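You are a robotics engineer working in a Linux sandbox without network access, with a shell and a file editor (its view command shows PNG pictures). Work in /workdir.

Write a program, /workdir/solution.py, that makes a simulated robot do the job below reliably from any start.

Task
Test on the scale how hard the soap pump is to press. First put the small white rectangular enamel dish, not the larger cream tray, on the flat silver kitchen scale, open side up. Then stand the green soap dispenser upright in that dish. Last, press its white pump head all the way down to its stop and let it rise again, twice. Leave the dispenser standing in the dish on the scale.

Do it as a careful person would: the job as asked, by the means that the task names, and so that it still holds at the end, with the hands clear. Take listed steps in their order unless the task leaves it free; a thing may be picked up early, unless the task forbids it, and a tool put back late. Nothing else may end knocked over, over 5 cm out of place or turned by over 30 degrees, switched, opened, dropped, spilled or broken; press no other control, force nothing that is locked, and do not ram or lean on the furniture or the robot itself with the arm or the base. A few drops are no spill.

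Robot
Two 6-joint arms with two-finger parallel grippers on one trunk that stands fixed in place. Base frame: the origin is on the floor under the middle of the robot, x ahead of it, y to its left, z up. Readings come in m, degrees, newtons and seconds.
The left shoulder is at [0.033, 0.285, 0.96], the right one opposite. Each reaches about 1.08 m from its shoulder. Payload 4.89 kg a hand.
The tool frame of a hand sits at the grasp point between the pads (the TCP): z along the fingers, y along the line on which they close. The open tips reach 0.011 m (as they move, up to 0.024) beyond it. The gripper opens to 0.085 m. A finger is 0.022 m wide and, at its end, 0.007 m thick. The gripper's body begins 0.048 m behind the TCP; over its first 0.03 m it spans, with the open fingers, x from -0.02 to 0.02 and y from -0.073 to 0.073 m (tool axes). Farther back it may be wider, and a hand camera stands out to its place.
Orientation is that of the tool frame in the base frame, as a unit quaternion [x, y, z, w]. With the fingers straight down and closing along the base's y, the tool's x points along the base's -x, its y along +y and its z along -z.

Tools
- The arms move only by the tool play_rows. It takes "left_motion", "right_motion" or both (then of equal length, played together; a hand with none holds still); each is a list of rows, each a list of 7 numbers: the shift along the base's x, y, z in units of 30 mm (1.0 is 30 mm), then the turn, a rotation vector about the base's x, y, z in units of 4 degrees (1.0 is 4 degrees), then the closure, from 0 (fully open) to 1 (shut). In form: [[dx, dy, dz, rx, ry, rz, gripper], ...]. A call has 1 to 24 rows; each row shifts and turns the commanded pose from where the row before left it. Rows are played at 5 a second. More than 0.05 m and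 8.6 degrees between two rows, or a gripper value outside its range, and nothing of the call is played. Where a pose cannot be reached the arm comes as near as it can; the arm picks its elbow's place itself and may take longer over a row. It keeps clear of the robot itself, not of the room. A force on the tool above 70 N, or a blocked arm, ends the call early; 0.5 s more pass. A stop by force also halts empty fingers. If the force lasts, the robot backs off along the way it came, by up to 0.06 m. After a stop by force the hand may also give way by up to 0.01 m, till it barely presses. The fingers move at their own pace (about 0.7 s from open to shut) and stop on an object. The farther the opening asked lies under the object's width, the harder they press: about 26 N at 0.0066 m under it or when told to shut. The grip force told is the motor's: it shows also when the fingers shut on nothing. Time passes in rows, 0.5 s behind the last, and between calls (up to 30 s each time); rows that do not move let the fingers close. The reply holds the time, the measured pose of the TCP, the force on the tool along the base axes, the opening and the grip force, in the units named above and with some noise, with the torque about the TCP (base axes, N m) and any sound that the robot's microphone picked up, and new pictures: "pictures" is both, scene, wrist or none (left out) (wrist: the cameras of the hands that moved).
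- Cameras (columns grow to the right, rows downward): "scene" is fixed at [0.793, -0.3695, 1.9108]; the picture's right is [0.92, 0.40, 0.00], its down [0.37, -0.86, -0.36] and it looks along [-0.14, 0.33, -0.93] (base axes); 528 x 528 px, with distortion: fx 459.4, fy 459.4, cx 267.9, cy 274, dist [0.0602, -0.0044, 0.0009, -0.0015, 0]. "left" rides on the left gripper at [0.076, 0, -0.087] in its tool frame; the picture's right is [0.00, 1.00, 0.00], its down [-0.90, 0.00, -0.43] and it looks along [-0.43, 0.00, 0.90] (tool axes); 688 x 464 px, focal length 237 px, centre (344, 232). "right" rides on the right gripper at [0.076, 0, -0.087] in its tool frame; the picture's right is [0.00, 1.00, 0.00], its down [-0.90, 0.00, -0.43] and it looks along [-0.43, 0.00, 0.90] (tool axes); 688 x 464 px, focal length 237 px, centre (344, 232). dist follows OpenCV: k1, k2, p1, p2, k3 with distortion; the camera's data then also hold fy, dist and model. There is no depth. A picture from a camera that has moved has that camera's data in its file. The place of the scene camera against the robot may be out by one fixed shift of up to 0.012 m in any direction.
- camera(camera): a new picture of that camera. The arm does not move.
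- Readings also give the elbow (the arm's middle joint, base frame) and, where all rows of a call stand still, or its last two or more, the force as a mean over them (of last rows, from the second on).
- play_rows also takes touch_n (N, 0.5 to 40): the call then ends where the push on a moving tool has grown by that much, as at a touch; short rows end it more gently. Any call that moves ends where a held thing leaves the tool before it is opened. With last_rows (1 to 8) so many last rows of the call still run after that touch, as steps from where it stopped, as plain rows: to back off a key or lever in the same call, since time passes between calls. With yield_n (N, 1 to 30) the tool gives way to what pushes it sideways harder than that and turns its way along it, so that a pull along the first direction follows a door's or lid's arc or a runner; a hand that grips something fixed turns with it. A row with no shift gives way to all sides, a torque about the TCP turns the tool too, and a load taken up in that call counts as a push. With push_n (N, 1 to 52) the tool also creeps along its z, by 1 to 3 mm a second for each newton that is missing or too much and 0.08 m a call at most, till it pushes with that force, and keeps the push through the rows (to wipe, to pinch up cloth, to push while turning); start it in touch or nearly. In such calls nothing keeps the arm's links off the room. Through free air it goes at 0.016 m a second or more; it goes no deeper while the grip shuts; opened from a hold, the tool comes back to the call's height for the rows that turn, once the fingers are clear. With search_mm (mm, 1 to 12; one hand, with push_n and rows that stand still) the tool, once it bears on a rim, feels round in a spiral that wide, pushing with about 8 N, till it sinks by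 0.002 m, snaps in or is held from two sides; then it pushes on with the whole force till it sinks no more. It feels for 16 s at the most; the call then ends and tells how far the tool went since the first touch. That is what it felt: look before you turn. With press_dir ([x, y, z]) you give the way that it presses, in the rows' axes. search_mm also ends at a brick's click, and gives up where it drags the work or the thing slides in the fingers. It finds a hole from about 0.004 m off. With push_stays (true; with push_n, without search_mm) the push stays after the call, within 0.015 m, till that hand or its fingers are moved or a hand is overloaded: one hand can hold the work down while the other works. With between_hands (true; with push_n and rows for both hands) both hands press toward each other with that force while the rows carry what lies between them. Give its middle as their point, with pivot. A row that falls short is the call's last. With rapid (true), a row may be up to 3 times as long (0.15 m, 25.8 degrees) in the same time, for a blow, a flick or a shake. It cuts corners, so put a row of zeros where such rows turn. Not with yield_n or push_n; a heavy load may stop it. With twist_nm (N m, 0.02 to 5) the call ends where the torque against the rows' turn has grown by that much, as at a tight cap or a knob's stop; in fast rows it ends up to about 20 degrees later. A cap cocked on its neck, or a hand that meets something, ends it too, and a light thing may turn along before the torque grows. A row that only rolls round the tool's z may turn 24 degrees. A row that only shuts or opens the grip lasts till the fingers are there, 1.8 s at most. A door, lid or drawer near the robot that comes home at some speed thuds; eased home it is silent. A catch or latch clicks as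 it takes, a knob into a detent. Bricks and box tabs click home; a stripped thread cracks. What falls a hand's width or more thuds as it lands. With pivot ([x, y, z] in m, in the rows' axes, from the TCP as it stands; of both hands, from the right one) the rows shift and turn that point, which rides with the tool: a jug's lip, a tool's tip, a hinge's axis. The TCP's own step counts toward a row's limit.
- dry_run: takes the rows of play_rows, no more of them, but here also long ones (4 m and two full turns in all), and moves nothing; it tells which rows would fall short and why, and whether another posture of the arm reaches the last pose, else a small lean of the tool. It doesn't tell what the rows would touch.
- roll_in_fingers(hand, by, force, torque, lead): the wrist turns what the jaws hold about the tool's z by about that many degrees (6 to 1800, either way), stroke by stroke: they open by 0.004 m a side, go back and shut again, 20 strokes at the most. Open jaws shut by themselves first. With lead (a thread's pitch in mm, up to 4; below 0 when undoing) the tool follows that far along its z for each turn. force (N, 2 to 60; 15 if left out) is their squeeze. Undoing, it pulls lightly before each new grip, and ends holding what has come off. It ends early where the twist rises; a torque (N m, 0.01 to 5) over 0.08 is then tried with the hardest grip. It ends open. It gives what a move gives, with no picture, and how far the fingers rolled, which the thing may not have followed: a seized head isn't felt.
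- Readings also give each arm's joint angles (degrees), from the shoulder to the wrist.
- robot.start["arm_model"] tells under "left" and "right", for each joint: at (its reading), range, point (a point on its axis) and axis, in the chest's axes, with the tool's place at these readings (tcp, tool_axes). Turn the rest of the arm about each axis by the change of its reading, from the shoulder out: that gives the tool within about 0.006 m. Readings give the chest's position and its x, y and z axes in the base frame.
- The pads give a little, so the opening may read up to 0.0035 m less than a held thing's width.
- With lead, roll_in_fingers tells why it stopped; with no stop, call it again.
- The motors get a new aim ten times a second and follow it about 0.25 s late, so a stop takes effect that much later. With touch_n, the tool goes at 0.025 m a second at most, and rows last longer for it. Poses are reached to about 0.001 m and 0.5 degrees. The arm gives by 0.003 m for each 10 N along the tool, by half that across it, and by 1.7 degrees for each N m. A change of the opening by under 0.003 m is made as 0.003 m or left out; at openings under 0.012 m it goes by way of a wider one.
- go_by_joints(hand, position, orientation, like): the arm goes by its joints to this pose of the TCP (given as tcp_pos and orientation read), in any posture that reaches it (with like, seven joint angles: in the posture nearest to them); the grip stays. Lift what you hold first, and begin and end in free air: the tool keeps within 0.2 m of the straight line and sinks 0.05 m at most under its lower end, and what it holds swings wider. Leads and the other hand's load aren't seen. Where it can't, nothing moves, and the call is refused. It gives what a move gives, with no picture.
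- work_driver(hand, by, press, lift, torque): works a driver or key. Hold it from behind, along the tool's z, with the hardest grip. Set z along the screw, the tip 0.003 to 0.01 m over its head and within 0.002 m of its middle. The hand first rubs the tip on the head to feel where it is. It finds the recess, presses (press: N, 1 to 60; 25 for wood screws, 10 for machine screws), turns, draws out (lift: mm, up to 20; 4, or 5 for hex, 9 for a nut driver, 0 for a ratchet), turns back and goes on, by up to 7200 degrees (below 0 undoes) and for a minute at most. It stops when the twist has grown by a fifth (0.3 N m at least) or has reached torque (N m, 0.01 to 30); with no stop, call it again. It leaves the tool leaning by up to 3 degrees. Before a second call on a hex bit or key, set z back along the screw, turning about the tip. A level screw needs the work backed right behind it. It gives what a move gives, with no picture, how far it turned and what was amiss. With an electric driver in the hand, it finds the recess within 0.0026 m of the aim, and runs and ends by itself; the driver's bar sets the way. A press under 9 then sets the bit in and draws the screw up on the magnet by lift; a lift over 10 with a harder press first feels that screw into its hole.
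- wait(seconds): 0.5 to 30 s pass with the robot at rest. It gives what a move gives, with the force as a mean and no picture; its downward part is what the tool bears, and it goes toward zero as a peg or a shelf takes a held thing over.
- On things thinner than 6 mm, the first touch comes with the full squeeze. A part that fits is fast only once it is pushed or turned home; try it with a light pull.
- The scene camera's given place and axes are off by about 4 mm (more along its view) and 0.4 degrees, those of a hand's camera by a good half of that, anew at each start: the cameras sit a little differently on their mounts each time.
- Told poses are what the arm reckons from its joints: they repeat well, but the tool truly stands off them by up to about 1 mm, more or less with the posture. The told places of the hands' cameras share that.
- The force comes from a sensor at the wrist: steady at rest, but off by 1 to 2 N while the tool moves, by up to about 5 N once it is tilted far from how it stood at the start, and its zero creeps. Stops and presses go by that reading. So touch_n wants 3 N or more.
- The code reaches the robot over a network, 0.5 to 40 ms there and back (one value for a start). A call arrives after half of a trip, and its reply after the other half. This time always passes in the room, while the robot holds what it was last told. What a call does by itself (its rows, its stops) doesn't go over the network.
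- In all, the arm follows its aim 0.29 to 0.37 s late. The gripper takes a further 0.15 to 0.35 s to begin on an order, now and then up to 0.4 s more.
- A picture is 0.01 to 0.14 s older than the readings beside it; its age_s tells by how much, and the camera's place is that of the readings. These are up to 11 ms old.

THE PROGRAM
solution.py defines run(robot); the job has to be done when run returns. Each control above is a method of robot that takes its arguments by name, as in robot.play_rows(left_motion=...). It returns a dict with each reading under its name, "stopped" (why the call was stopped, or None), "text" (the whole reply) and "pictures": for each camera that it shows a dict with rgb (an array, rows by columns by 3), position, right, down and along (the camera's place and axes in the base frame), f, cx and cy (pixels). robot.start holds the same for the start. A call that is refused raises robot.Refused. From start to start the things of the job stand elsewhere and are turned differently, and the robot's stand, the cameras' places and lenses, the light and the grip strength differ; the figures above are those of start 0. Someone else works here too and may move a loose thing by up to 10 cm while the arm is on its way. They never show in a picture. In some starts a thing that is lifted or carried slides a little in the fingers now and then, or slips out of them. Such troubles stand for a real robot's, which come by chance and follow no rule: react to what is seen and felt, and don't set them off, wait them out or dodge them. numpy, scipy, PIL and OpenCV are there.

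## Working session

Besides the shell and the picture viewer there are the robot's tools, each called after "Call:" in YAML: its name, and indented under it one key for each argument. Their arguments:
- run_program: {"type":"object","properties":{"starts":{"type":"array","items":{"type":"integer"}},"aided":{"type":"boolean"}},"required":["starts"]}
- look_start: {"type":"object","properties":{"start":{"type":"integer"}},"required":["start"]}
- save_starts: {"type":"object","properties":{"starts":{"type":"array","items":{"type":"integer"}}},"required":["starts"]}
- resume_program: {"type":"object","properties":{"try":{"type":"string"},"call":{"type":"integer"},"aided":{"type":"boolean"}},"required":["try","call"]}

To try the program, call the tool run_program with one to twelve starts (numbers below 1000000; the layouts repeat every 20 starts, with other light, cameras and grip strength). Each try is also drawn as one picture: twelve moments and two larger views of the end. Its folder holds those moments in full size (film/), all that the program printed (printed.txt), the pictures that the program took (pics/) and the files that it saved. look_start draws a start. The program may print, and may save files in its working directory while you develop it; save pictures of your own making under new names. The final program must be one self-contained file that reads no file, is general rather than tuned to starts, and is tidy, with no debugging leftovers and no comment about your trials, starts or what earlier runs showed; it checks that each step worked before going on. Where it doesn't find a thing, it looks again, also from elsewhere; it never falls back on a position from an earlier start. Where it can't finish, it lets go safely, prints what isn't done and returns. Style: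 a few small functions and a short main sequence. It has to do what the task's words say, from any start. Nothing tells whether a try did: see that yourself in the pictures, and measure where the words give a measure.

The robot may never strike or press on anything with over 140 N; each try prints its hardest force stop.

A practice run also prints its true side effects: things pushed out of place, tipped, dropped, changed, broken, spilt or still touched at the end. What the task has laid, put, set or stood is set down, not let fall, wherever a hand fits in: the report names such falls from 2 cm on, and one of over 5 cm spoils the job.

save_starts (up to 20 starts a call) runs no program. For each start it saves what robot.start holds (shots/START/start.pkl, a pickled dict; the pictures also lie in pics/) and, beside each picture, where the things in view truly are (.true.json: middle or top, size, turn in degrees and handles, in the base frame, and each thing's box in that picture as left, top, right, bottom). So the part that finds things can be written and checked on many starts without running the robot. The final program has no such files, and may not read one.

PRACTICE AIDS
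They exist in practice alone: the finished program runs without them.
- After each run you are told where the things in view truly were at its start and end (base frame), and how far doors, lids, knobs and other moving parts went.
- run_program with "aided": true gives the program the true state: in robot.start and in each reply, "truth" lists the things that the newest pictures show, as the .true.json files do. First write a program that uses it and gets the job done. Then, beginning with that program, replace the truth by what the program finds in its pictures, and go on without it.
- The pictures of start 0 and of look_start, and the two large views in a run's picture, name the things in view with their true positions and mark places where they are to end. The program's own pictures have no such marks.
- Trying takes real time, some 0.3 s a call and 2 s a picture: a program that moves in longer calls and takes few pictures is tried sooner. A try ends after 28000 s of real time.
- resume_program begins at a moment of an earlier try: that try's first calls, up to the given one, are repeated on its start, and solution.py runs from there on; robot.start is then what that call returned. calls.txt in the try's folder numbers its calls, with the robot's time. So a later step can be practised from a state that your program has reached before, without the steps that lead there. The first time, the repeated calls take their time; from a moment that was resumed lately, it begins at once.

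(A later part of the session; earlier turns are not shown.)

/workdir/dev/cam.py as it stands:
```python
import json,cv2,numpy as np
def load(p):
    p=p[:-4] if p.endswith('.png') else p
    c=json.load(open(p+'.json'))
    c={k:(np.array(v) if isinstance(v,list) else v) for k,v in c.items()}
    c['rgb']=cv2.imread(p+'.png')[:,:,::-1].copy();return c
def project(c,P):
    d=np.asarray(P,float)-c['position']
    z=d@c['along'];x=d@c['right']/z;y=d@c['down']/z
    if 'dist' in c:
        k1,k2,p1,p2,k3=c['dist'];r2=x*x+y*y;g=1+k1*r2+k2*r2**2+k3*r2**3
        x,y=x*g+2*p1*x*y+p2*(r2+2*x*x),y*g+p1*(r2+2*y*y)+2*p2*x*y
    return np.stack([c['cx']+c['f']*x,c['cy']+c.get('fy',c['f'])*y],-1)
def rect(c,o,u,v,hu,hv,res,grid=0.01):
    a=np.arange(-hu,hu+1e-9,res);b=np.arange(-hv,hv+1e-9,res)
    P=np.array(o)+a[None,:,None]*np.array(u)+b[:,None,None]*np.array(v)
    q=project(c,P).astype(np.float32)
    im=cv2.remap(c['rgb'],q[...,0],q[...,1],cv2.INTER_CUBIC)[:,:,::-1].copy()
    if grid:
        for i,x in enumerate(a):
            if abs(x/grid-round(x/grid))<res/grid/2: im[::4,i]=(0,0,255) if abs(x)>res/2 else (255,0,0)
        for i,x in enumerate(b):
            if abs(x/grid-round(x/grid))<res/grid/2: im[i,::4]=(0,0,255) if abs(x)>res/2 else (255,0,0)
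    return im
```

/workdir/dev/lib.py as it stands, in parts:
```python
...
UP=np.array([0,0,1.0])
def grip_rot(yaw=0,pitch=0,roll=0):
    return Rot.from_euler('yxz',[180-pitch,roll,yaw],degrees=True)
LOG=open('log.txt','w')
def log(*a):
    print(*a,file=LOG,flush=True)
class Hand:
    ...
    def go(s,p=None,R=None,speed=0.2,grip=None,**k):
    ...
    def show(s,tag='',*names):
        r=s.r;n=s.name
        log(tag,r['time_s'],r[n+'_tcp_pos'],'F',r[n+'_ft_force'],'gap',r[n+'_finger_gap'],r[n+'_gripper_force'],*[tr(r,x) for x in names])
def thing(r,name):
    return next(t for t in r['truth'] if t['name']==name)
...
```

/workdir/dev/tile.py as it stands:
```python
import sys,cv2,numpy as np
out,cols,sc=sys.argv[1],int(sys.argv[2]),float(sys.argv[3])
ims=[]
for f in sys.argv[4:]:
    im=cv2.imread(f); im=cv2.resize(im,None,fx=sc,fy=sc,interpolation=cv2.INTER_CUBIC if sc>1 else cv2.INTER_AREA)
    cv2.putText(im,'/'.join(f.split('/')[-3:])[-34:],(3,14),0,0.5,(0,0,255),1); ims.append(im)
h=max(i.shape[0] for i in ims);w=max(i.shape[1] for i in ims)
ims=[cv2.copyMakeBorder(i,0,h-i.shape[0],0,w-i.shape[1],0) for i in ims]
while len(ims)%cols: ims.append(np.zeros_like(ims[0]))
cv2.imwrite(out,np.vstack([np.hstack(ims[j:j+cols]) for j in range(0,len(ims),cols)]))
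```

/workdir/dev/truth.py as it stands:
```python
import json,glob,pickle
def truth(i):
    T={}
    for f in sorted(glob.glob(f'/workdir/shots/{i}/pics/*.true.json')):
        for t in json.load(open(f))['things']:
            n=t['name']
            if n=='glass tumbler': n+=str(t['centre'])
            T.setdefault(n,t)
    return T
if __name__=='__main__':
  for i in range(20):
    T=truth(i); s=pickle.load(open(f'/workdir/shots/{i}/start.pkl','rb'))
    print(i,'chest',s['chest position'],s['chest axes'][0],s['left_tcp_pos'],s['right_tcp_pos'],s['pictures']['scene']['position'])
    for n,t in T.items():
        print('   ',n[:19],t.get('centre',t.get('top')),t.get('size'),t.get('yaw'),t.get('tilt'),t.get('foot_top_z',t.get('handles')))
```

Call:
run_program:
  starts: [2,7,4,5,6,8]
  aided: true

```text
start 2: the program ran to its end; ended at 90 s after 35 calls; force stops 0; side effects: hand soap pump was pressed out of turn; picture: runs/006_start2/film.png
truly, at the start (base frame, m): white enamel dish middle [0.77, -0.293, 0.883], turned -91.0 degrees; kitchen scale pan top [0.698, 0.13, 0.868], turned -90.0 degrees; soap dispenser middle [0.617, 0.364, 0.918], turned 56.0 degrees; soap dispenser pump middle [0.612, 0.356, 1.008], slid to -0.0 (shut 0.0, open 0.013); glass tumbler middle [0.596, -0.218, 0.901], turned -90.0 degrees
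truly, at the end (base frame, m): white enamel dish middle [0.698, 0.128, 0.891], turned -91.0 degrees; kitchen scale pan top [0.698, 0.13, 0.868], turned -90.0 degrees; soap dispenser middle [0.698, 0.127, 0.94], turned 0.0 degrees; soap dispenser pump middle [0.688, 0.127, 1.03], slid to -0.0 (shut 0.0, open 0.013); kitchen scale tare button middle [0.594, 0.075, 0.869], slid to -0.0 (shut 0.0, open 0.002); kitchen scale middle [0.68, 0.13, 0.859], turned -90.0 degrees; glass tumbler middle [0.596, -0.218, 0.901], turned -90.0 degrees; glass tumbler middle [0.602, -0.304, 0.901], turned -90.0 degrees; tall white cup middle [0.736, -0.115, 0.909], turned -90.0 degrees; tall white cup middle [0.836, -0.115, 0.909], turned -90.0 degrees; top linen unit drawer middle [0.696, 0.201, 0.725], slid to 0.0 (shut 0.0, open 0.495); wire draining rack middle [0.723, -0.27, 0.853], turned -90.0 degrees
truly, parts that move: soap dispenser pump slides from 0 (shut) to 13 (open) mm: -0 at the start, -0 to 13 on the way, -0 at the end; kitchen scale tare button slides from 0 (shut) to 2 (open) mm: -0 at the start, -0 to -0 on the way, -0 at the end; top linen unit drawer slides from 0 (shut) to 495 (open) mm: 0 at the start, 0 to 0 on the way, 0 at the end; blue spray trigger turns from 0 (shut) to 20 (open) degrees: -0 at the start, -0 to -0 on the way, -0 at the end; green spray trigger turns from 0 (shut) to 20 (open) degrees: -0 at the start, -0 to -0 on the way, -0 at the end; warm water key slides from 0 (shut) to 3 (open) mm: -0 at the start, -0 to -0 on the way, -0 at the end; pure water key slides from 0 (shut) to 3 (open) mm: -0 at the start, -0 to -0 on the way, -0 at the end; second linen unit drawer slides from 0 (shut) to 495 (open) mm: 0 at the start, 0 to 0 on the way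, 0 at the end

start 7: the program ran to its end; ended at 59 s after 22 calls; force stops 0; side effects: none; picture: runs/006_start7/film.png
truly, at the start (base frame, m): white enamel dish middle [0.82, -0.293, 0.883], turned -91.0 degrees; kitchen scale pan top [0.748, 0.13, 0.868], turned -90.0 degrees; soap dispenser middle [0.891, 0.337, 0.918], turned -72.0 degrees; soap dispenser pump middle [0.888, 0.346, 1.008], slid to -0.0 (shut 0.0, open 0.013); glass tumbler middle [0.646, -0.218, 0.901], turned -90.0 degrees; glass tumbler middle [0.653, -0.304, 0.901], turned -90.0 degrees; kitchen scale tare button middle [0.644, 0.075, 0.869], slid to -0.0 (shut 0.0, open 0.002)
truly, at the end (base frame, m): white enamel dish middle [0.747, 0.129, 0.891], turned -91.0 degrees; kitchen scale pan top [0.748, 0.13, 0.868], turned -90.0 degrees; soap dispenser middle [0.846, 0.269, 0.918], turned -41.0 degrees; soap dispenser pump middle [0.839, 0.276, 1.008], slid to -0.0 (shut 0.0, open 0.013); kitchen scale middle [0.73, 0.13, 0.859], turned -90.0 degrees; kitchen scale tare button middle [0.644, 0.075, 0.869], slid to -0.0 (shut 0.0, open 0.002); glass tumbler middle [0.646, -0.218, 0.901], turned -90.0 degrees; glass tumbler middle [0.653, -0.304, 0.901], turned -90.0 degrees; top linen unit drawer middle [0.745, 0.201, 0.725], slid to 0.0 (shut 0.0, open 0.495); tall white cup middle [0.786, -0.115, 0.909], turned -90.0 degrees; tall white cup middle [0.886, -0.115, 0.909], turned -90.0 degrees
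truly, parts that move: soap dispenser pump slides from 0 (shut) to 13 (open) mm: -0 at the start, -0 to -0 on the way, -0 at the end; kitchen scale tare button slides from 0 (shut) to 2 (open) mm: -0 at the start, -0 to -0 on the way, -0 at the end; top linen unit drawer slides from 0 (shut) to 495 (open) mm: 0 at the start, 0 to 0 on the way, 0 at the end; blue spray trigger turns from 0 (shut) to 20 (open) degrees: -0 at the start, -0 to -0 on the way, -0 at the end; warm water key slides from 0 (shut) to 3 (open) mm: -0 at the start, -0 to -0 on the way, -0 at the end; pure water key slides from 0 (shut) to 3 (open) mm: -0 at the start, -0 to -0 on the way, -0 at the end; rinse water key slides from 0 (shut) to 3 (open) mm: -0 at the start, -0 to -0 on the way, -0 at the end; second linen unit drawer slides from 0 (shut) to 495 (open) mm: 0 at the start, 0 to 0 on the way, 0 at the end

start 4: the program ran to its end; ended at 88 s after 35 calls; force stops 0; side effects: hand soap pump was pressed out of turn; picture: runs/006_start4/film.png
truly, at the start (base frame, m): white enamel dish middle [0.77, -0.343, 0.883], turned -91.0 degrees; kitchen scale pan top [0.698, 0.08, 0.868], turned -90.0 degrees; soap dispenser middle [0.794, 0.23, 0.918], turned -114.0 degrees; soap dispenser pump middle [0.798, 0.239, 1.008], slid to -0.0 (shut 0.0, open 0.013); glass tumbler middle [0.596, -0.268, 0.901], turned -90.0 degrees; glass tumbler middle [0.603, -0.354, 0.901], turned -90.0 degrees; tall white cup middle [0.736, -0.165, 0.909], turned -90.0 degrees; kitchen scale tare button middle [0.594, 0.025, 0.869], slid to -0.0 (shut 0.0, open 0.002)
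truly, at the end (base frame, m): white enamel dish middle [0.698, 0.079, 0.891], turned -91.0 degrees; kitchen scale pan top [0.698, 0.08, 0.868], turned -90.0 degrees; soap dispenser middle [0.698, 0.079, 0.94], turned -179.0 degrees; soap dispenser pump middle [0.708, 0.079, 1.03], slid to -0.0 (shut 0.0, open 0.013); kitchen scale tare button middle [0.594, 0.025, 0.869], slid to -0.0 (shut 0.0, open 0.002); kitchen scale middle [0.68, 0.08, 0.859], turned -90.0 degrees; glass tumbler middle [0.596, -0.268, 0.901], turned -90.0 degrees; glass tumbler middle [0.603, -0.354, 0.901], turned -90.0 degrees; tall white cup middle [0.736, -0.165, 0.909], turned -90.0 degrees; tall white cup middle [0.836, -0.165, 0.909], turned -90.0 degrees; top linen unit drawer middle [0.695, 0.151, 0.725], slid to 0.0 (shut 0.0, open 0.495); wire draining rack middle [0.724, -0.32, 0.853], turned -90.0 degrees
truly, parts that move: soap dispenser pump slides from 0 (shut) to 13 (open) mm: -0 at the start, -0 to 13 on the way, -0 at the end; kitchen scale tare button slides from 0 (shut) to 2 (open) mm: -0 at the start, -0 to -0 on the way, -0 at the end; top linen unit drawer slides from 0 (shut) to 495 (open) mm: 0 at the start, 0 to 0 on the way, 0 at the end; blue spray trigger turns from 0 (shut) to 20 (open) degrees: -0 at the start, -0 to -0 on the way, -0 at the end; green spray trigger turns from 0 (shut) to 20 (open) degrees: -0 at the start, -0 to -0 on the way, -0 at the end; warm water key slides from 0 (shut) to 3 (open) mm: -0 at the start, -0 to -0 on the way, -0 at the end; pure water key slides from 0 (shut) to 3 (open) mm: -0 at the start, -0 to -0 on the way, -0 at the end; second linen unit drawer slides from 0 (shut) to 495 (open) mm: 0 at the start, 0 to 0 on the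 way, 0 at the end

start 5: the program ran to its end; ended at 89 s after 35 calls; force stops 0; side effects: hand soap pump was pressed out of turn; picture: runs/006_start5/film.png
truly, at the start (base frame, m): white enamel dish middle [0.77, -0.393, 0.883], turned -91.0 degrees; kitchen scale pan top [0.698, 0.03, 0.868], turned -90.0 degrees; soap dispenser middle [0.703, 0.289, 0.918], turned 67.0 degrees; soap dispenser pump middle [0.699, 0.28, 1.008], slid to -0.0 (shut 0.0, open 0.013); glass tumbler middle [0.596, -0.318, 0.901], turned -90.0 degrees; glass tumbler middle [0.602, -0.404, 0.901], turned -90.0 degrees; tall white cup middle [0.736, -0.215, 0.909], turned -90.0 degrees; kitchen scale tare button middle [0.594, -0.025, 0.869], slid to -0.0 (shut 0.0, open 0.002); kitchen scale middle [0.68, 0.03, 0.859], turned -90.0 degrees
truly, at the end (base frame, m): white enamel dish middle [0.699, 0.03, 0.891], turned -91.0 degrees; kitchen scale pan top [0.698, 0.03, 0.868], turned -90.0 degrees; soap dispenser middle [0.698, 0.029, 0.94], turned 0.0 degrees; soap dispenser pump middle [0.688, 0.029, 1.03], slid to -0.0 (shut 0.0, open 0.013); kitchen scale tare button middle [0.594, -0.025, 0.869], slid to -0.0 (shut 0.0, open 0.002); kitchen scale middle [0.68, 0.03, 0.859], turned -90.0 degrees; glass tumbler middle [0.596, -0.318, 0.901], turned -90.0 degrees; tall white cup middle [0.736, -0.215, 0.909], turned -90.0 degrees; glass tumbler middle [0.602, -0.404, 0.901], turned -90.0 degrees; tall white cup middle [0.836, -0.215, 0.909], turned -90.0 degrees; top linen unit drawer middle [0.696, 0.101, 0.725], slid to 0.0 (shut 0.0, open 0.495)
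truly, parts that move: soap dispenser pump slides from 0 (shut) to 13 (open) mm: -0 at the start, -0 to 13 on the way, -0 at the end; kitchen scale tare button slides from 0 (shut) to 2 (open) mm: -0 at the start, -0 to -0 on the way, -0 at the end; top linen unit drawer slides from 0 (shut) to 495 (open) mm: 0 at the start, 0 to 0 on the way, 0 at the end; blue spray trigger turns from 0 (shut) to 20 (open) degrees: -0 at the start, -0 to -0 on the way, -0 at the end; water heat dial turns from 0 (shut) to 120 (open) degrees: 0 at the start, 0 to 0 on the way, 0 at the end; green spray trigger turns from 0 (shut) to 20 (open) degrees: -0 at the start, -0 to -0 on the way, -0 at the end; warm water key slides from 0 (shut) to 3 (open) mm: -0 at the start, -0 to -0 on the way, -0 at the end; second linen unit drawer slides from 0 (shut) to 495 (open) mm: 0 at the start, 0 to 0 on the way, 0 at the end

start 6: the program ran to its end; ended at 87 s after 35 calls; force stops 0; side effects: spilled 4 ml or g; picture: runs/006_start6/film.png
truly, at the start (base frame, m): white enamel dish middle [0.77, -0.343, 0.883], turned -91.0 degrees; kitchen scale pan top [0.698, 0.08, 0.868], turned -90.0 degrees; soap dispenser middle [0.584, 0.326, 0.918], turned -56.0 degrees; soap dispenser pump middle [0.579, 0.334, 1.008], slid to -0.0 (shut 0.0, open 0.013); glass tumbler middle [0.596, -0.268, 0.901], turned -90.0 degrees; glass tumbler middle [0.602, -0.354, 0.901], turned -90.0 degrees
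truly, at the end (base frame, m): white enamel dish middle [0.718, -0.004, 0.891], turned -89.0 degrees; kitchen scale pan top [0.698, 0.08, 0.868], turned -90.0 degrees; soap dispenser middle [0.703, 0.079, 0.936], turned 0.0 degrees; soap dispenser pump middle [0.693, 0.079, 1.026], slid to -0.0 (shut 0.0, open 0.013); kitchen scale tare button middle [0.594, 0.025, 0.869], slid to -0.0 (shut 0.0, open 0.002); kitchen scale middle [0.68, 0.08, 0.859], turned -90.0 degrees; glass tumbler middle [0.596, -0.268, 0.901], turned -90.0 degrees; glass tumbler middle [0.602, -0.354, 0.901], turned -90.0 degrees; tall white cup middle [0.736, -0.165, 0.909], turned -90.0 degrees; tall white cup middle [0.836, -0.165, 0.909], turned -90.0 degrees; top linen unit drawer middle [0.696, 0.151, 0.725], slid to 0.0 (shut 0.0, open 0.495); wire draining rack middle [0.723, -0.32, 0.853], turned -90.0 degrees
truly, parts that move: soap dispenser pump slides from 0 (shut) to 13 (open) mm: -0 at the start, -0 to 13 on the way, -0 at the end; kitchen scale tare button slides from 0 (shut) to 2 (open) mm: -0 at the start, -0 to -0 on the way, -0 at the end; top linen unit drawer slides from 0 (shut) to 495 (open) mm: 0 at the start, 0 to 0 on the way, 0 at the end; tap spout turns from 0 (shut) to -55 (open) degrees: 0 at the start, 0 to 0 on the way, 0 at the end; warm water key slides from 0 (shut) to 3 (open) mm: -0 at the start, -0 to -0 on the way, -0 at the end; pure water key slides from 0 (shut) to 3 (open) mm: -0 at the start, -0 to -0 on the way, -0 at the end; rinse water key slides from 0 (shut) to 3 (open) mm: -0 at the start, -0 to -0 on the way, -0 at the end; second linen unit drawer slides from 0 (shut) to 495 (open) mm: 0 at the start, 0 to 0 on the way, 0 at the end

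start 8: the program ran to its end; ended at 89 s after 35 calls; force stops 0; side effects: hand soap pump was pressed out of turn; picture: runs/006_start8/film.png
truly, at the start (base frame, m): white enamel dish middle [0.72, -0.393, 0.883], turned -91.0 degrees; kitchen scale pan top [0.648, 0.03, 0.868], turned -90.0 degrees; soap dispenser middle [0.842, 0.21, 0.918], turned -122.0 degrees; soap dispenser pump middle [0.847, 0.218, 1.008], slid to -0.0 (shut 0.0, open 0.013); kitchen scale tare button middle [0.544, -0.025, 0.869], slid to -0.0 (shut 0.0, open 0.002)
truly, at the end (base frame, m): white enamel dish middle [0.648, 0.028, 0.891], turned -91.0 degrees; kitchen scale pan top [0.648, 0.03, 0.868], turned -90.0 degrees; soap dispenser middle [0.647, 0.028, 0.94], turned -180.0 degrees; soap dispenser pump middle [0.657, 0.028, 1.03], slid to -0.0 (shut 0.0, open 0.013); kitchen scale tare button middle [0.544, -0.025, 0.869], slid to -0.0 (shut 0.0, open 0.002); kitchen scale middle [0.63, 0.03, 0.859], turned -90.0 degrees; glass tumbler middle [0.546, -0.318, 0.901], turned -90.0 degrees; glass tumbler middle [0.553, -0.404, 0.901], turned -90.0 degrees; tall white cup middle [0.686, -0.215, 0.909], turned -90.0 degrees; tall white cup middle [0.786, -0.215, 0.909], turned -90.0 degrees; wire draining rack middle [0.674, -0.37, 0.853], turned -90.0 degrees; top linen unit drawer middle [0.645, 0.101, 0.725], slid to 0.0 (shut 0.0, open 0.495); cream enamel tray middle [0.717, -0.368, 0.877], turned -89.0 degrees
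truly, parts that move: soap dispenser pump slides from 0 (shut) to 13 (open) mm: -0 at the start, -0 to 13 on the way, -0 at the end; kitchen scale tare button slides from 0 (shut) to 2 (open) mm: -0 at the start, -0 to -0 on the way, -0 at the end; top linen unit drawer slides from 0 (shut) to 495 (open) mm: 0 at the start, 0 to 0 on the way, 0 at the end; blue spray trigger turns from 0 (shut) to 20 (open) degrees: -0 at the start, -0 to -0 on the way, -0 at the end; warm water key slides from 0 (shut) to 3 (open) mm: -0 at the start, -0 to -0 on the way, -0 at the end; pure water key slides from 0 (shut) to 3 (open) mm: -0 at the start, -0 to -0 on the way, -0 at the end; rinse water key slides from 0 (shut) to 3 (open) mm: -0 at the start, -0 to -0 on the way, -0 at the end; second linen unit drawer slides from 0 (shut) to 495 (open) mm: 0 at the start, 0 to 0 on the way, 0 at the end
```

```bash
cd /workdir; ls runs/006_start2 | head -8 | tr '\n' ' '; cut -c1-700 runs/006_start2/log.txt; for s in 7 6; do echo == $s; tail -n +3 runs/006_start$s/log.txt | cut -c1-170| grep -v stopped | head -21; done
```

```text
calls.txt film film.png log.txt pics printed.txt rec_000_left.pkl rec_000_right.pkl {'stopped': None, 'text': 'right hand would fall short: row 2, 3 (row 2: joint 3 at its end (1 is at the shoulder); short by 0.22 m and 0.0 degrees; another posture of the arm reaches the last pose)', 'right hand would fall short': 'row 2, 3 (row 2: joint 3 at its end (1 is at the shoulder); short by 0.22 m and 0.0 degrees; another posture of the arm reaches the last pose)', 'truth': [{'name': 'white enamel dish', 'centre': [0.77, -0.293, 0.883], 'size': [0.121, 0.179, 0.046], 'yaw': -91.0, 'tilt': 0, 'foot_top_z': [0.86, 0.906]}, {'name': 'kitchen scale pan', 'top': [0.698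, 0.13, 0.868], 'size': [0.146, 0.14], 'yaw': -90.0}, {'name': 'soap dispenser', 'centre': [0.617, 0.364, 0.918], 'size'
{'stopped': None, 'text': 'every row is in reach', 'every row is in reach': '', 'truth': [{'name': 'white enamel dish', 'centre': [0.77, -0.293, 0.883], 'size': [0.121, 0.179, 0.046], 'yaw': -91.0, 'tilt': 0, 'foot_top_z': [0.86, 0.906]}, {'name': 'kitchen scale pan', 'top': [0.698, 0.13, 0.868], 'size': [0.146, 0.14], 'yaw': -90.0}, {'name': 'soap dispenser', 'centre': [0.617, 0.364, 0.918], 'size': [0.078, 0.05, 0.137], 'yaw': 56.0, 'tilt': 0, 'foot_top_z': [0.85, 0.987]}, {'name': 'soap dispenser pump', 'centre': [0.612, 0.356, 1.008], 'handles': [[0.617, 0.364, 1.015]], 'moves': 'slides', 'axis': [0.0, 0.0, -1.0], 'now': -0.0, 'shut_open': [0.0, 0.013]}, {'name': 'glass tumbler', 'centre
look 3.6 [0.6785, 0.1, 1.1202] F [0.1, -0.9, -0.3] gap 0.0851 0.2 |  pan [0.698, 0.13, 0.868] y-90.0 tNone
look 6.9 [0.7701, -0.2636, 1.0405] F [0.3, -0.6, -0.1] gap 0.0851 0.0 | dish [0.77, -0.293, 0.883] y-91.0 t0
above 8.8 [0.7512, -0.2285, 0.9482] F [0.3, -0.9, 0.1] gap 0.0346 0.0 | dish [0.77, -0.293, 0.883] y-91.0 t0
down 12.7 [0.7698, -0.2389, 0.8921] F [0.2, -1.1, 0.1] gap 0.0346 0.1
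shut 15.2 [0.7697, -0.2391, 0.8924] F [0.0, -1.7, 1.6] gap 0.003 20.0
lift 18.3 [0.7701, -0.2387, 1.0321] F [0.2, -1.2, -3.3] gap 0.003 20.6 | dish [0.77, -0.294, 1.022] y-91.0 t1
mid 22.4 [0.6972, 0.0654, 1.0317] F [0.5, -1.4, -3.2] gap 0.003 20.4 | dish [0.698, 0.008, 1.016] y-91.0 t2
over 24.9 [0.698, 0.1849, 0.9516] F [0.7, -1.6, -2.8] gap 0.003 19.1 | dish [0.699, 0.128, 0.936] y-91.0 t2 |  pan [0.698, 0.13, 0.868] y-90.0 tNone
  stopped stopped in row 15 (right hand): the force on the tool changed by as much as was asked; the commanded
touch 28.4 [0.6976, 0.185, 0.9072] F [0.4, -1.2, -3.1] gap 0.003 20.2
placed 34.6 [0.6783, 0.0993, 1.0595] F [0.4, -0.7, -0.5] gap 0.0851 0.1 | dish [0.698, 0.128, 0.891] y-91.0 t0
away 38.4 [0.4504, -0.2495, 1.2007] F [0.2, -0.6, -0.5] gap 0.0851 0.1 | dish [0.698, 0.128, 0.891] y-91.0 t0 | nser [0.617, 0.364, 0.918] y56.0 t0
look 40.7 [0.5565, 0.3636, 1.1004] F [-0.3, -0.1, -0.2] gap 0.0851 0.0 | nser [0.617, 0.364, 0.918] y56.0 t0
above 43.6 [0.618, 0.3646, 1.0448] F [-0.5, -0.1, 0.5] gap 0.0851 0.1 | nser [0.617, 0.364, 0.918] y56.0 t0
down 47.7 [0.6167, 0.3643, 0.9745] F [0.1, 0.0, 0.3] gap 0.0593 0.1
shut 49.8 [0.6167, 0.3642, 0.9746] F [0.4, -0.2, 0.3] gap 0.0304 24.2
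lift 52.6 [0.607, 0.3644, 1.0603] F [0.1, 0.0, -3.0] gap 0.0304 23.5 | nser [0.607, 0.364, 1.004] y56.0 t0
over 56.5 [0.6978, 0.1272, 1.0608] F [0.2, 0.4, -2.8] gap 0.0304 23.7 | nser [0.697, 0.127, 1.005] y0.0 t1
  stopped stopped in row 20 (left hand): the force on the tool changed by as much as was asked; the commanded 
touch 61.1 [0.6984, 0.1276, 0.9961] F [-0.4, -0.1, -1.9] gap 0.0304 23.8
placed 65.5 [0.6982, 0.1287, 1.0753] F [0.3, 0.2, -0.1] gap 0.068 0.0 | nser [0.697, 0.127, 0.94] y0.0 t0 | dish [0.698, 0.128, 0.891] y-91.0 t0
ready 69.7 [0.6968, 0.1268, 1.0677] F [0.1, -0.1, 0.4] gap 0.0 19.2
  stopped stopped in row 9 (left hand): the force on the tool changed by as much as was asked; the commanded p
touch 72.0 [0.6972, 0.1268, 1.0578] F [0.2, -0.1, 2.6] gap 0.0 14.2
push 74.3 [0.6972, 0.1265, 1.0465] F [-0.9, 0.7, 16.7] gap 0.0 14.8
push 76.6 [0.6972, 0.1266, 1.0463] F [-1.0, 0.5, 26.0] gap 0.0 13.6
up 79.1 [0.6973, 0.1269, 1.0565] F [0.5, -0.5, 3.6] gap 0.0 14.2
  stopped stopped in row 5 (left hand): the force on the tool changed by as much as was asked; the commanded p
touch 80.6 [0.6971, 0.1269, 1.0557] F [0.9, -0.3, 4.5] gap 0.0 13.8
push 82.9 [0.697, 0.127, 1.0465] F [-0.8, -0.1, 18.4] gap 0.0 14.3
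push 85.2 [0.697, 0.1273, 1.0463] F [-0.7, -0.7, 26.3] gap 0.0 14.3
up 87.7 [0.6972, 0.1272, 1.0565] F [0.4, -0.5, 3.5] gap 0.0 14.6
end 89.8 [0.6164, 0.1272, 1.1492] F [0.2, -0.2, -0.4] gap 0.0851 0.1 | nser [0.698, 0.127, 0.94] y0.0 t0 | dish [0.698, 0.128, 0.891] y-91.0 t0
== 7
look 3.6 [0.7273, 0.0994, 1.1199] F [-0.1, -1.1, 0.7] gap 0.0853 0.1 |  pan [0.748, 0.13, 0.868] y-90.0 tNone
look 6.8 [0.8207, -0.2628, 1.0395] F [-0.3, 0.0, 0.7] gap 0.0853 0.1 | dish [0.82, -0.293, 0.883] y-91.0 t0
above 8.7 [0.8011, -0.2287, 0.9488] F [-0.2, -0.7, 2.0] gap 0.0338 0.1 | dish [0.82, -0.293, 0.883] y-91.0 t0
down 12.6 [0.821, -0.2389, 0.8911] F [-0.3, 0.1, 1.7] gap 0.0338 0.1
shut 14.9 [0.8207, -0.239, 0.8916] F [-0.9, 0.4, 3.2] gap 0.0032 38.3
lift 17.9 [0.8201, -0.2392, 1.0319] F [0.0, 0.0, -2.2] gap 0.0032 38.2 | dish [0.819, -0.294, 1.023] y-91.0 t1
mid 22.0 [0.7473, 0.0655, 1.0315] F [0.5, -0.5, -1.7] gap 0.0032 38.0 | dish [0.746, 0.011, 1.023] y-91.0 t1
over 24.6 [0.7483, 0.1847, 0.952] F [-0.5, -0.8, -1.6] gap 0.0032 37.7 | dish [0.747, 0.129, 0.939] y-91.0 t1 |  pan [0.748, 0.13, 0.868] y-90.0 tNone
touch 28.3 [0.7484, 0.1844, 0.9048] F [0.6, -0.1, -0.2] gap 0.0032 37.7
placed 34.7 [0.7276, 0.1003, 1.0597] F [-0.3, -1.5, 0.6] gap 0.0853 0.1 | dish [0.747, 0.129, 0.891] y-91.0 t0
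away 38.4 [0.4501, -0.2498, 1.1999] F [0.2, 0.0, 1.0] gap 0.0853 0.0 | dish [0.747, 0.129, 0.891] y-91.0 t0 | nser [0.891, 0.337, 0.918] y-72.0 t0
look 42.1 [0.8313, 0.3375, 1.0997] F [-1.4, 0.1, 1.1] gap 0.0853 0.1 | nser [0.891, 0.337, 0.918] y-72.0 t0
above 45.3 [0.8906, 0.3364, 1.0447] F [-1.7, 0.2, 0.6] gap 0.0853 0.1 | nser [0.891, 0.337, 0.918] y-72.0 t0
down 49.4 [0.8911, 0.3366, 0.975] F [-1.1, 0.5, 0.0] gap 0.059 0.0
shut 51.7 [0.8911, 0.3366, 0.9751] F [-0.7, -0.1, 1.4] gap 0.0302 41.9
lift 54.5 [0.8809, 0.337, 1.0596] F [-0.7, 0.9, -3.0] gap 0.0302 40.9 | nser [0.881, 0.338, 1.003] y-72.0 t0
over 56.6 [0.8165, 0.2378, 1.0601] F [-0.2, 0.4, 0.2] gap 0.0 32.5 | nser [0.846, 0.269, 0.918] y-41.0 t0
LOST 58.8 [0.7666, 0.2377, 1.1401] F [0.0, 0.8, 0.4] gap 0.0853 0.1 | nser [0.846, 0.269, 0.918] y-41.0 t0 | dish [0.747, 0.129, 0.891] y-91.0 t0
== 6
look 3.5 [0.6776, 0.0509, 1.1195] F [0.3, 0.8, -0.2] gap 0.0853 0.1 |  pan [0.698, 0.08, 0.868] y-90.0 tNone
look 6.7 [0.7697, -0.3144, 1.0405] F [0.6, 0.6, 0.1] gap 0.0853 0.0 | dish [0.77, -0.343, 0.883] y-91.0 t0
above 8.6 [0.7517, -0.278, 0.9483] F [0.8, 0.6, 0.5] gap 0.0345 0.1 | dish [0.77, -0.343, 0.883] y-91.0 t0
down 12.4 [0.7705, -0.2886, 0.8922] F [1.4, 0.8, 0.0] gap 0.0345 0.1
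shut 14.6 [0.7703, -0.2886, 0.8927] F [0.5, 0.3, 2.1] gap 0.0032 30.6
lift 17.6 [0.7701, -0.289, 1.0316] F [0.5, 0.0, -3.1] gap 0.0032 30.5 | dish [0.77, -0.344, 1.021] y-91.0 t2
mid 21.7 [0.6976, 0.0149, 1.0308] F [0.8, 0.4, -3.3] gap 0.0032 30.9 | dish [0.698, -0.041, 1.021] y-91.0 t1
over 24.1 [0.6981, 0.1351, 0.953] F [0.7, 0.5, -3.1] gap 0.0032 31.3 | dish [0.698, 0.08, 0.942] y-91.0 t1 |  pan [0.698, 0.08, 0.868] y-90.0 tNone
touch 27.7 [0.6984, 0.1345, 0.9071] F [1.0, 0.1, -3.5] gap 0.0032 30.8
placed 34.0 [0.6775, 0.0492, 1.0599] F [0.7, 0.9, -0.1] gap 0.0853 0.0 | dish [0.698, 0.078, 0.891] y-91.0 t0
away 37.4 [0.4504, -0.2499, 1.1997] F [0.3, 0.4, 0.0] gap 0.0853 0.1 | dish [0.698, 0.078, 0.891] y-91.0 t0 | nser [0.584, 0.326, 0.918] y-56.0 t0
look 40.2 [0.5243, 0.3264, 1.0998] F [0.4, -0.4, -0.5] gap 0.0853 0.0 | nser [0.584, 0.326, 0.918] y-56.0 t0
above 43.1 [0.5836, 0.3256, 1.0449] F [0.3, 0.0, -0.1] gap 0.0853 0.1 | nser [0.584, 0.326, 0.918] y-56.0 t0
down 47.1 [0.5838, 0.3258, 0.9751] F [0.1, 0.0, -0.3] gap 0.0592 0.0
shut 49.3 [0.5839, 0.3258, 0.9752] F [-0.2, 0.0, 0.3] gap 0.0304 35.0
lift 52.1 [0.5739, 0.3258, 1.0596] F [0.4, -0.3, -3.1] gap 0.0215 34.7 | nser [0.577, 0.324, 0.967] y-56.0 t0
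over 56.2 [0.6984, 0.0774, 1.0595] F [0.5, -0.5, -3.0] gap 0.0215 34.8 | nser [0.702, 0.078, 0.967] y0.0 t0
touch 59.0 [0.6988, 0.0779, 1.0295] F [0.4, -0.8, -2.8] gap 0.0215 34.1
placed 63.2 [0.6979, 0.0773, 1.0751] F [0.0, -0.3, -0.6] gap 0.0687 0.1 | nser [0.702, 0.079, 0.936] y0.0 t0 | dish [0.718, -0.004, 0.891] y-89.0 t5
ready 67.1 [0.7018, 0.0793, 1.0684] F [0.5, -0.5, -0.1] gap 0.0 24.8
touch 69.7 [0.702, 0.0792, 1.0551] F [0.9, -0.5, 1.5] gap 0.0 24.6
```

```bash
cd /workdir; tail -8 runs/006_start6/log.txt | cut -c1-100; ls runs/006_start6/pics/*png | xargs -n1 basename | tr '\n' ' '; P=runs/006_start6/pics; python3 dev/tile.py dev/a.png 3 0.75 $(ls $P/*right.png | sed -n '4,8p') $(ls $P/*left.png | sed -n '3,5p') $(ls runs/006_start7/pics/*left.png | sed -n '4p')
```

```text
push 74.1 [0.7023, 0.079, 1.0433] F [-1.8, 0.8, 27.1] gap 0.0 24.9
up 76.7 [0.7019, 0.0793, 1.0547] F [0.1, -0.3, 1.7] gap 0.0 24.4
  stopped stopped in row 5 (left hand): the force on the tool changed by as much as was asked; the c
touch 78.2 [0.702, 0.0792, 1.0538] F [0.6, -0.2, 3.5] gap 0.0 24.9
push 80.5 [0.7022, 0.079, 1.0434] F [-0.9, 0.0, 18.1] gap 0.0 24.5
push 82.7 [0.7022, 0.0789, 1.0433] F [-1.3, 0.2, 25.6] gap 0.0 24.8
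up 85.3 [0.7024, 0.0791, 1.0553] F [0.4, -0.2, 1.5] gap 0.0 25.0
end 87.3 [0.622, 0.0795, 1.1494] F [-0.6, 0.0, -0.2] gap 0.0853 0.1 | nser [0.703, 0.079, 0.936] y0.
000_left.png 000_right.png 000_scene.png 003_right.png 004_right.png 006_right.png 010_right.png 012_right.png 013_right.png 019_right.png 020_scene.png 021_left.png 022_left.png 027_left.png 028_left.png 033_left.png 047_left.png 047_scene.png 
```

View /workdir/dev/a.png

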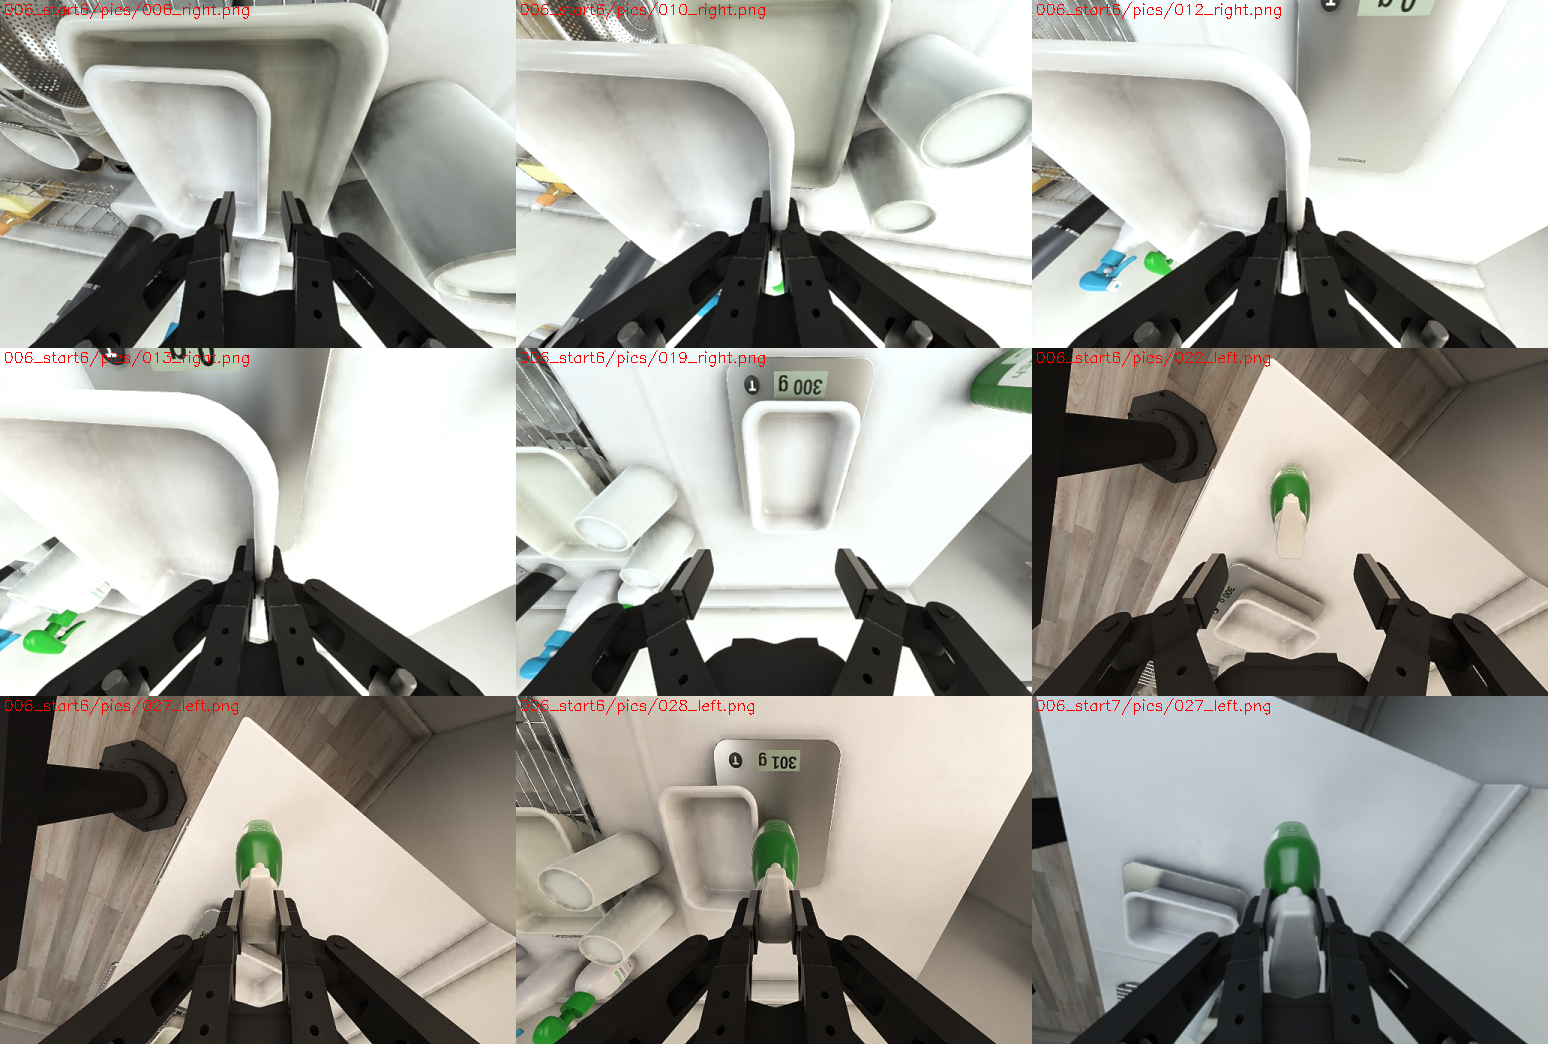

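```bash
cd /workdir; grep -n "38.4\|37.4" runs/006_start7/calls.txt runs/006_start6/calls.txt runs/006_start2/calls.txt; cat dev/lib.py > solution.py; cat >> solution.py <<'E'
def run(robot):
    L=Hand(robot,'left');SO='soap dispenser'
    t=thing(robot.start,SO);b=np.array(t['centre']);y=(t['yaw']+180)%180-90
    Q=grip_rot(y,55);z=Q.apply(UP)
    g=np.array([b[0],b[1],0.976])-0.004*z
    L.go(g-0.08*z+[0,0,0.06],Q);L.go(g-0.06*z,pictures='wrist');L.show('pre',SO)
    L.go(g,speed=0.05);L.go(grip=1,pictures='wrist');L.show('shut',SO)
    p=L.pos
    def rel():
        t=thing(L.r,SO);log(L.r['time_s'],np.round(L.pos-p,3),np.round((np.array(t['centre'])-L.pos)*1000),t['tilt'],L.gap,L.r['left_gripper_force'],L.force[2])
    u=np.array([0,1,0]) if p[1]<0.3 else np.array([0.3,-0.3,0]) if p[0]<0.7 else np.array([-1,0,0])
    for q in [0.04*UP,0.085*UP]+[0.085*UP+u*k for k in (0.06,0.12,0.18,0.12,0.06,0,0.06,0.12,0.18)]:
        L.go(p+q,speed=0.1,pictures='wrist');rel()
        if L.gap<0.003:break
    LOG.close();print(open('log.txt').read())
E
```

```text
runs/006_start7/calls.txt:15:15 38.4 s play_rows
runs/006_start6/calls.txt:15:15 37.4 s play_rows
runs/006_start2/calls.txt:15:15 38.4 s play_rows
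```

Call:
resume_program:
  try: "006_start7"
  call: 15
  aided: true

```text
start 7: the program ran to its end; ended at 54 s after 7 calls; force stops 0; side effects: hand soap tipped; picture: runs/007_start7/film.png
truly, at the start (base frame, m): white enamel dish middle [0.82, -0.293, 0.883], turned -91.0 degrees; kitchen scale pan top [0.748, 0.13, 0.868], turned -90.0 degrees; soap dispenser middle [0.891, 0.337, 0.918], turned -72.0 degrees; soap dispenser pump middle [0.888, 0.346, 1.008], slid to -0.0 (shut 0.0, open 0.013); glass tumbler middle [0.646, -0.218, 0.901], turned -90.0 degrees; glass tumbler middle [0.653, -0.304, 0.901], turned -90.0 degrees; kitchen scale tare button middle [0.644, 0.075, 0.869], slid to -0.0 (shut 0.0, open 0.002)
truly, at the end (base frame, m): white enamel dish middle [0.747, 0.129, 0.891], turned -91.0 degrees; kitchen scale pan top [0.748, 0.13, 0.868], turned -90.0 degrees; soap dispenser middle [0.877, 0.345, 0.875], turned -100.0 degrees; soap dispenser pump middle [0.967, 0.339, 0.876], slid to -0.0 (shut 0.0, open 0.013); kitchen scale middle [0.73, 0.13, 0.859], turned -90.0 degrees; glass tumbler middle [0.646, -0.218, 0.901], turned -90.0 degrees; glass tumbler middle [0.653, -0.304, 0.901], turned -90.0 degrees; top linen unit drawer middle [0.745, 0.201, 0.725], slid to 0.0 (shut 0.0, open 0.495); kitchen scale tare button middle [0.644, 0.075, 0.869], slid to -0.0 (shut 0.0, open 0.002)
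truly, parts that move: soap dispenser pump slides from 0 (shut) to 13 (open) mm: -0 at the start, -0 to -0 on the way, -0 at the end; kitchen scale tare button slides from 0 (shut) to 2 (open) mm: -0 at the start, -0 to -0 on the way, -0 at the end; top linen unit drawer slides from 0 (shut) to 495 (open) mm: 0 at the start, 0 to 0 on the way, 0 at the end; blue spray trigger turns from 0 (shut) to 20 (open) degrees: -0 at the start, -0 to -0 on the way, -0 at the end; second linen unit drawer slides from 0 (shut) to 495 (open) mm: 0 at the start, 0 to 0 on the way, 0 at the end
pre 43.5 [0.8426, 0.3205, 1.0123] F [0.3, 0.3, 2.6] gap 0.0853 0.1 | nser [0.891, 0.337, 0.918] y-72.0 t0
shut 48.2 [0.8874, 0.3362, 0.9787] F [-0.2, 0.2, 2.0] gap 0.031 41.7 | nser [0.891, 0.337, 0.919] y-72.0 t0
49.9 [-0.    -0.     0.039] [  4.   1. -60.] 0 0.031 41.8 -1.4
51.8 [0.001 0.    0.085] [  4.   1. -60.] 0 0.031 41.8 -1.6
  stopped stopped in row 7 (left hand): the held thing left the tool; the commanded pose is now the measured o
53.5 [-0.061  0.     0.086] [  50.    8. -189.] 90 0.0 31.8 2.0
```

Call:
resume_program:
  try: "006_start6"
  call: 15
  aided: true

```text
start 6: the program ran to its end; ended at 65 s after 15 calls; force stops 0; side effects: hand soap is still touched; hand soap pump is still touched; picture: runs/008_start6/film.png
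truly, at the start (base frame, m): white enamel dish middle [0.77, -0.343, 0.883], turned -91.0 degrees; kitchen scale pan top [0.698, 0.08, 0.868], turned -90.0 degrees; soap dispenser middle [0.584, 0.326, 0.918], turned -56.0 degrees; soap dispenser pump middle [0.579, 0.334, 1.008], slid to -0.0 (shut 0.0, open 0.013); glass tumbler middle [0.596, -0.268, 0.901], turned -90.0 degrees; glass tumbler middle [0.602, -0.354, 0.901], turned -90.0 degrees
truly, at the end (base frame, m): white enamel dish middle [0.698, 0.078, 0.891], turned -91.0 degrees; kitchen scale pan top [0.698, 0.08, 0.868], turned -90.0 degrees; soap dispenser middle [0.626, 0.273, 0.994], turned -72.0 degrees; soap dispenser pump middle [0.633, 0.276, 1.084], slid to 0.0 (shut 0.0, open 0.013); kitchen scale middle [0.68, 0.08, 0.859], turned -90.0 degrees; kitchen scale tare button middle [0.594, 0.025, 0.869], slid to -0.0 (shut 0.0, open 0.002); glass tumbler middle [0.596, -0.268, 0.901], turned -90.0 degrees; glass tumbler middle [0.602, -0.354, 0.901], turned -90.0 degrees; top linen unit drawer middle [0.696, 0.151, 0.725], slid to 0.0 (shut 0.0, open 0.495); tall white cup middle [0.736, -0.165, 0.909], turned -90.0 degrees; wire draining rack middle [0.723, -0.32, 0.853], turned -90.0 degrees
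truly, parts that move: soap dispenser pump slides from 0 (shut) to 13 (open) mm: -0 at the start, -0 to 0.1 on the way, 0 at the end; kitchen scale tare button slides from 0 (shut) to 2 (open) mm: -0 at the start, -0 to -0 on the way, -0 at the end; top linen unit drawer slides from 0 (shut) to 495 (open) mm: 0 at the start, 0 to 0 on the way, 0 at the end; tap spout turns from 0 (shut) to -55 (open) degrees: 0 at the start, 0 to 0 on the way, 0 at the end; tap lever turns from 0 (shut) to 50 (open) degrees: 0 at the start, 0 to 0 on the way, 0 at the end; second linen unit drawer slides from 0 (shut) to 495 (open) mm: 0 at the start, 0 to 0 on the way, 0 at the end
pre 42.0 [0.5407, 0.2967, 1.0121] F [3.0, -1.9, -1.6] gap 0.0853 0.1 | nser [0.584, 0.326, 0.918] y-56.0 t0
shut 46.9 [0.5817, 0.3243, 0.9785] F [2.6, -1.8, -1.8] gap 0.0304 34.1 | nser [0.584, 0.326, 0.918] y-56.0 t0
48.5 [ 0.001 -0.     0.039] [ -9.   3. -70.] 8 0.0299 35.1 -5.3
50.3 [-0.     0.     0.086] [-10.   3. -70.] 8 0.0299 35.0 -4.9
52.0 [ 0.018 -0.018  0.084] [-10.   3. -70.] 8 0.0299 35.0 -4.6
53.6 [ 0.035 -0.036  0.086] [ -9.   2. -70.] 8 0.0299 34.4 -4.8
55.2 [ 0.054 -0.054  0.085] [-10.   3. -70.] 8 0.0299 34.7 -4.9
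56.8 [ 0.036 -0.036  0.086] [ -9.   3. -70.] 8 0.0299 35.5 -5.1
58.5 [ 0.018 -0.018  0.084] [ -9.   3. -70.] 8 0.0299 35.1 -4.1
60.1 [ 0.    -0.     0.085] [-10.   3. -69.] 8 0.0299 34.6 -4.9
61.7 [ 0.017 -0.018  0.085] [ -9.   3. -70.] 8 0.0299 35.3 -4.4
63.3 [ 0.036 -0.036  0.084] [ -9.   3. -70.] 8 0.0299 34.7 -4.9
65.0 [ 0.054 -0.054  0.086] [-10.   2. -70.] 8 0.0299 34.6 -4.9
```

```bash
cd /workdir/dev; cat > data.py <<'E'
import glob,pickle,cv2,numpy as np,json
from truth import truth
def rec(f):
    q=pickle.load(open(f,'rb'));q['rgb']=cv2.imdecode(q.pop('png'),1);q['file']=f
    q['truth']={t['name']:t for t in q['reply'].get('truth',[])};return q
def recs(pat,cam='*'):
    for f in sorted(glob.glob(f'/workdir/runs/{pat}/rec_*_{cam}.pkl')): yield rec(f)
def shots(cam):
    for i in range(20):
        q=dict(pickle.load(open(f'/workdir/shots/{i}/start.pkl','rb'))['pictures'][cam]);q['truth']=truth(i);q['file']=f'shot{i}/{cam}';q['cam']=cam;yield q
E
cat > t2.py <<'E'
from cam import *;from data import *
ims=[]
for s in (2,4,5):
    q=rec(f'/workdir/runs/006_start{s}/rec_003_right.pkl');t=np.array(q['truth']['kitchen scale pan']['top'])-[0.018,0,0]
    ims.append(rect(q,t,[0,1,0],[1,0,0],0.1,0.125,0.0004))
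cv2.imwrite('a.png',np.hstack(ims))
E
ls ../runs/006_start2/rec*|xargs -n1 basename|tr '\n' ' '; python3 t2.py
```

```text
rec_000_left.pkl rec_000_right.pkl rec_000_scene.pkl rec_003_right.pkl rec_004_right.pkl rec_005_right.pkl rec_008_right.pkl rec_009_right.pkl rec_010_right.pkl rec_014_right.pkl rec_015_scene.pkl rec_016_left.pkl rec_017_left.pkl rec_020_left.pkl rec_021_left.pkl rec_024_left.pkl rec_035_left.pkl rec_035_scene.pkl 
```

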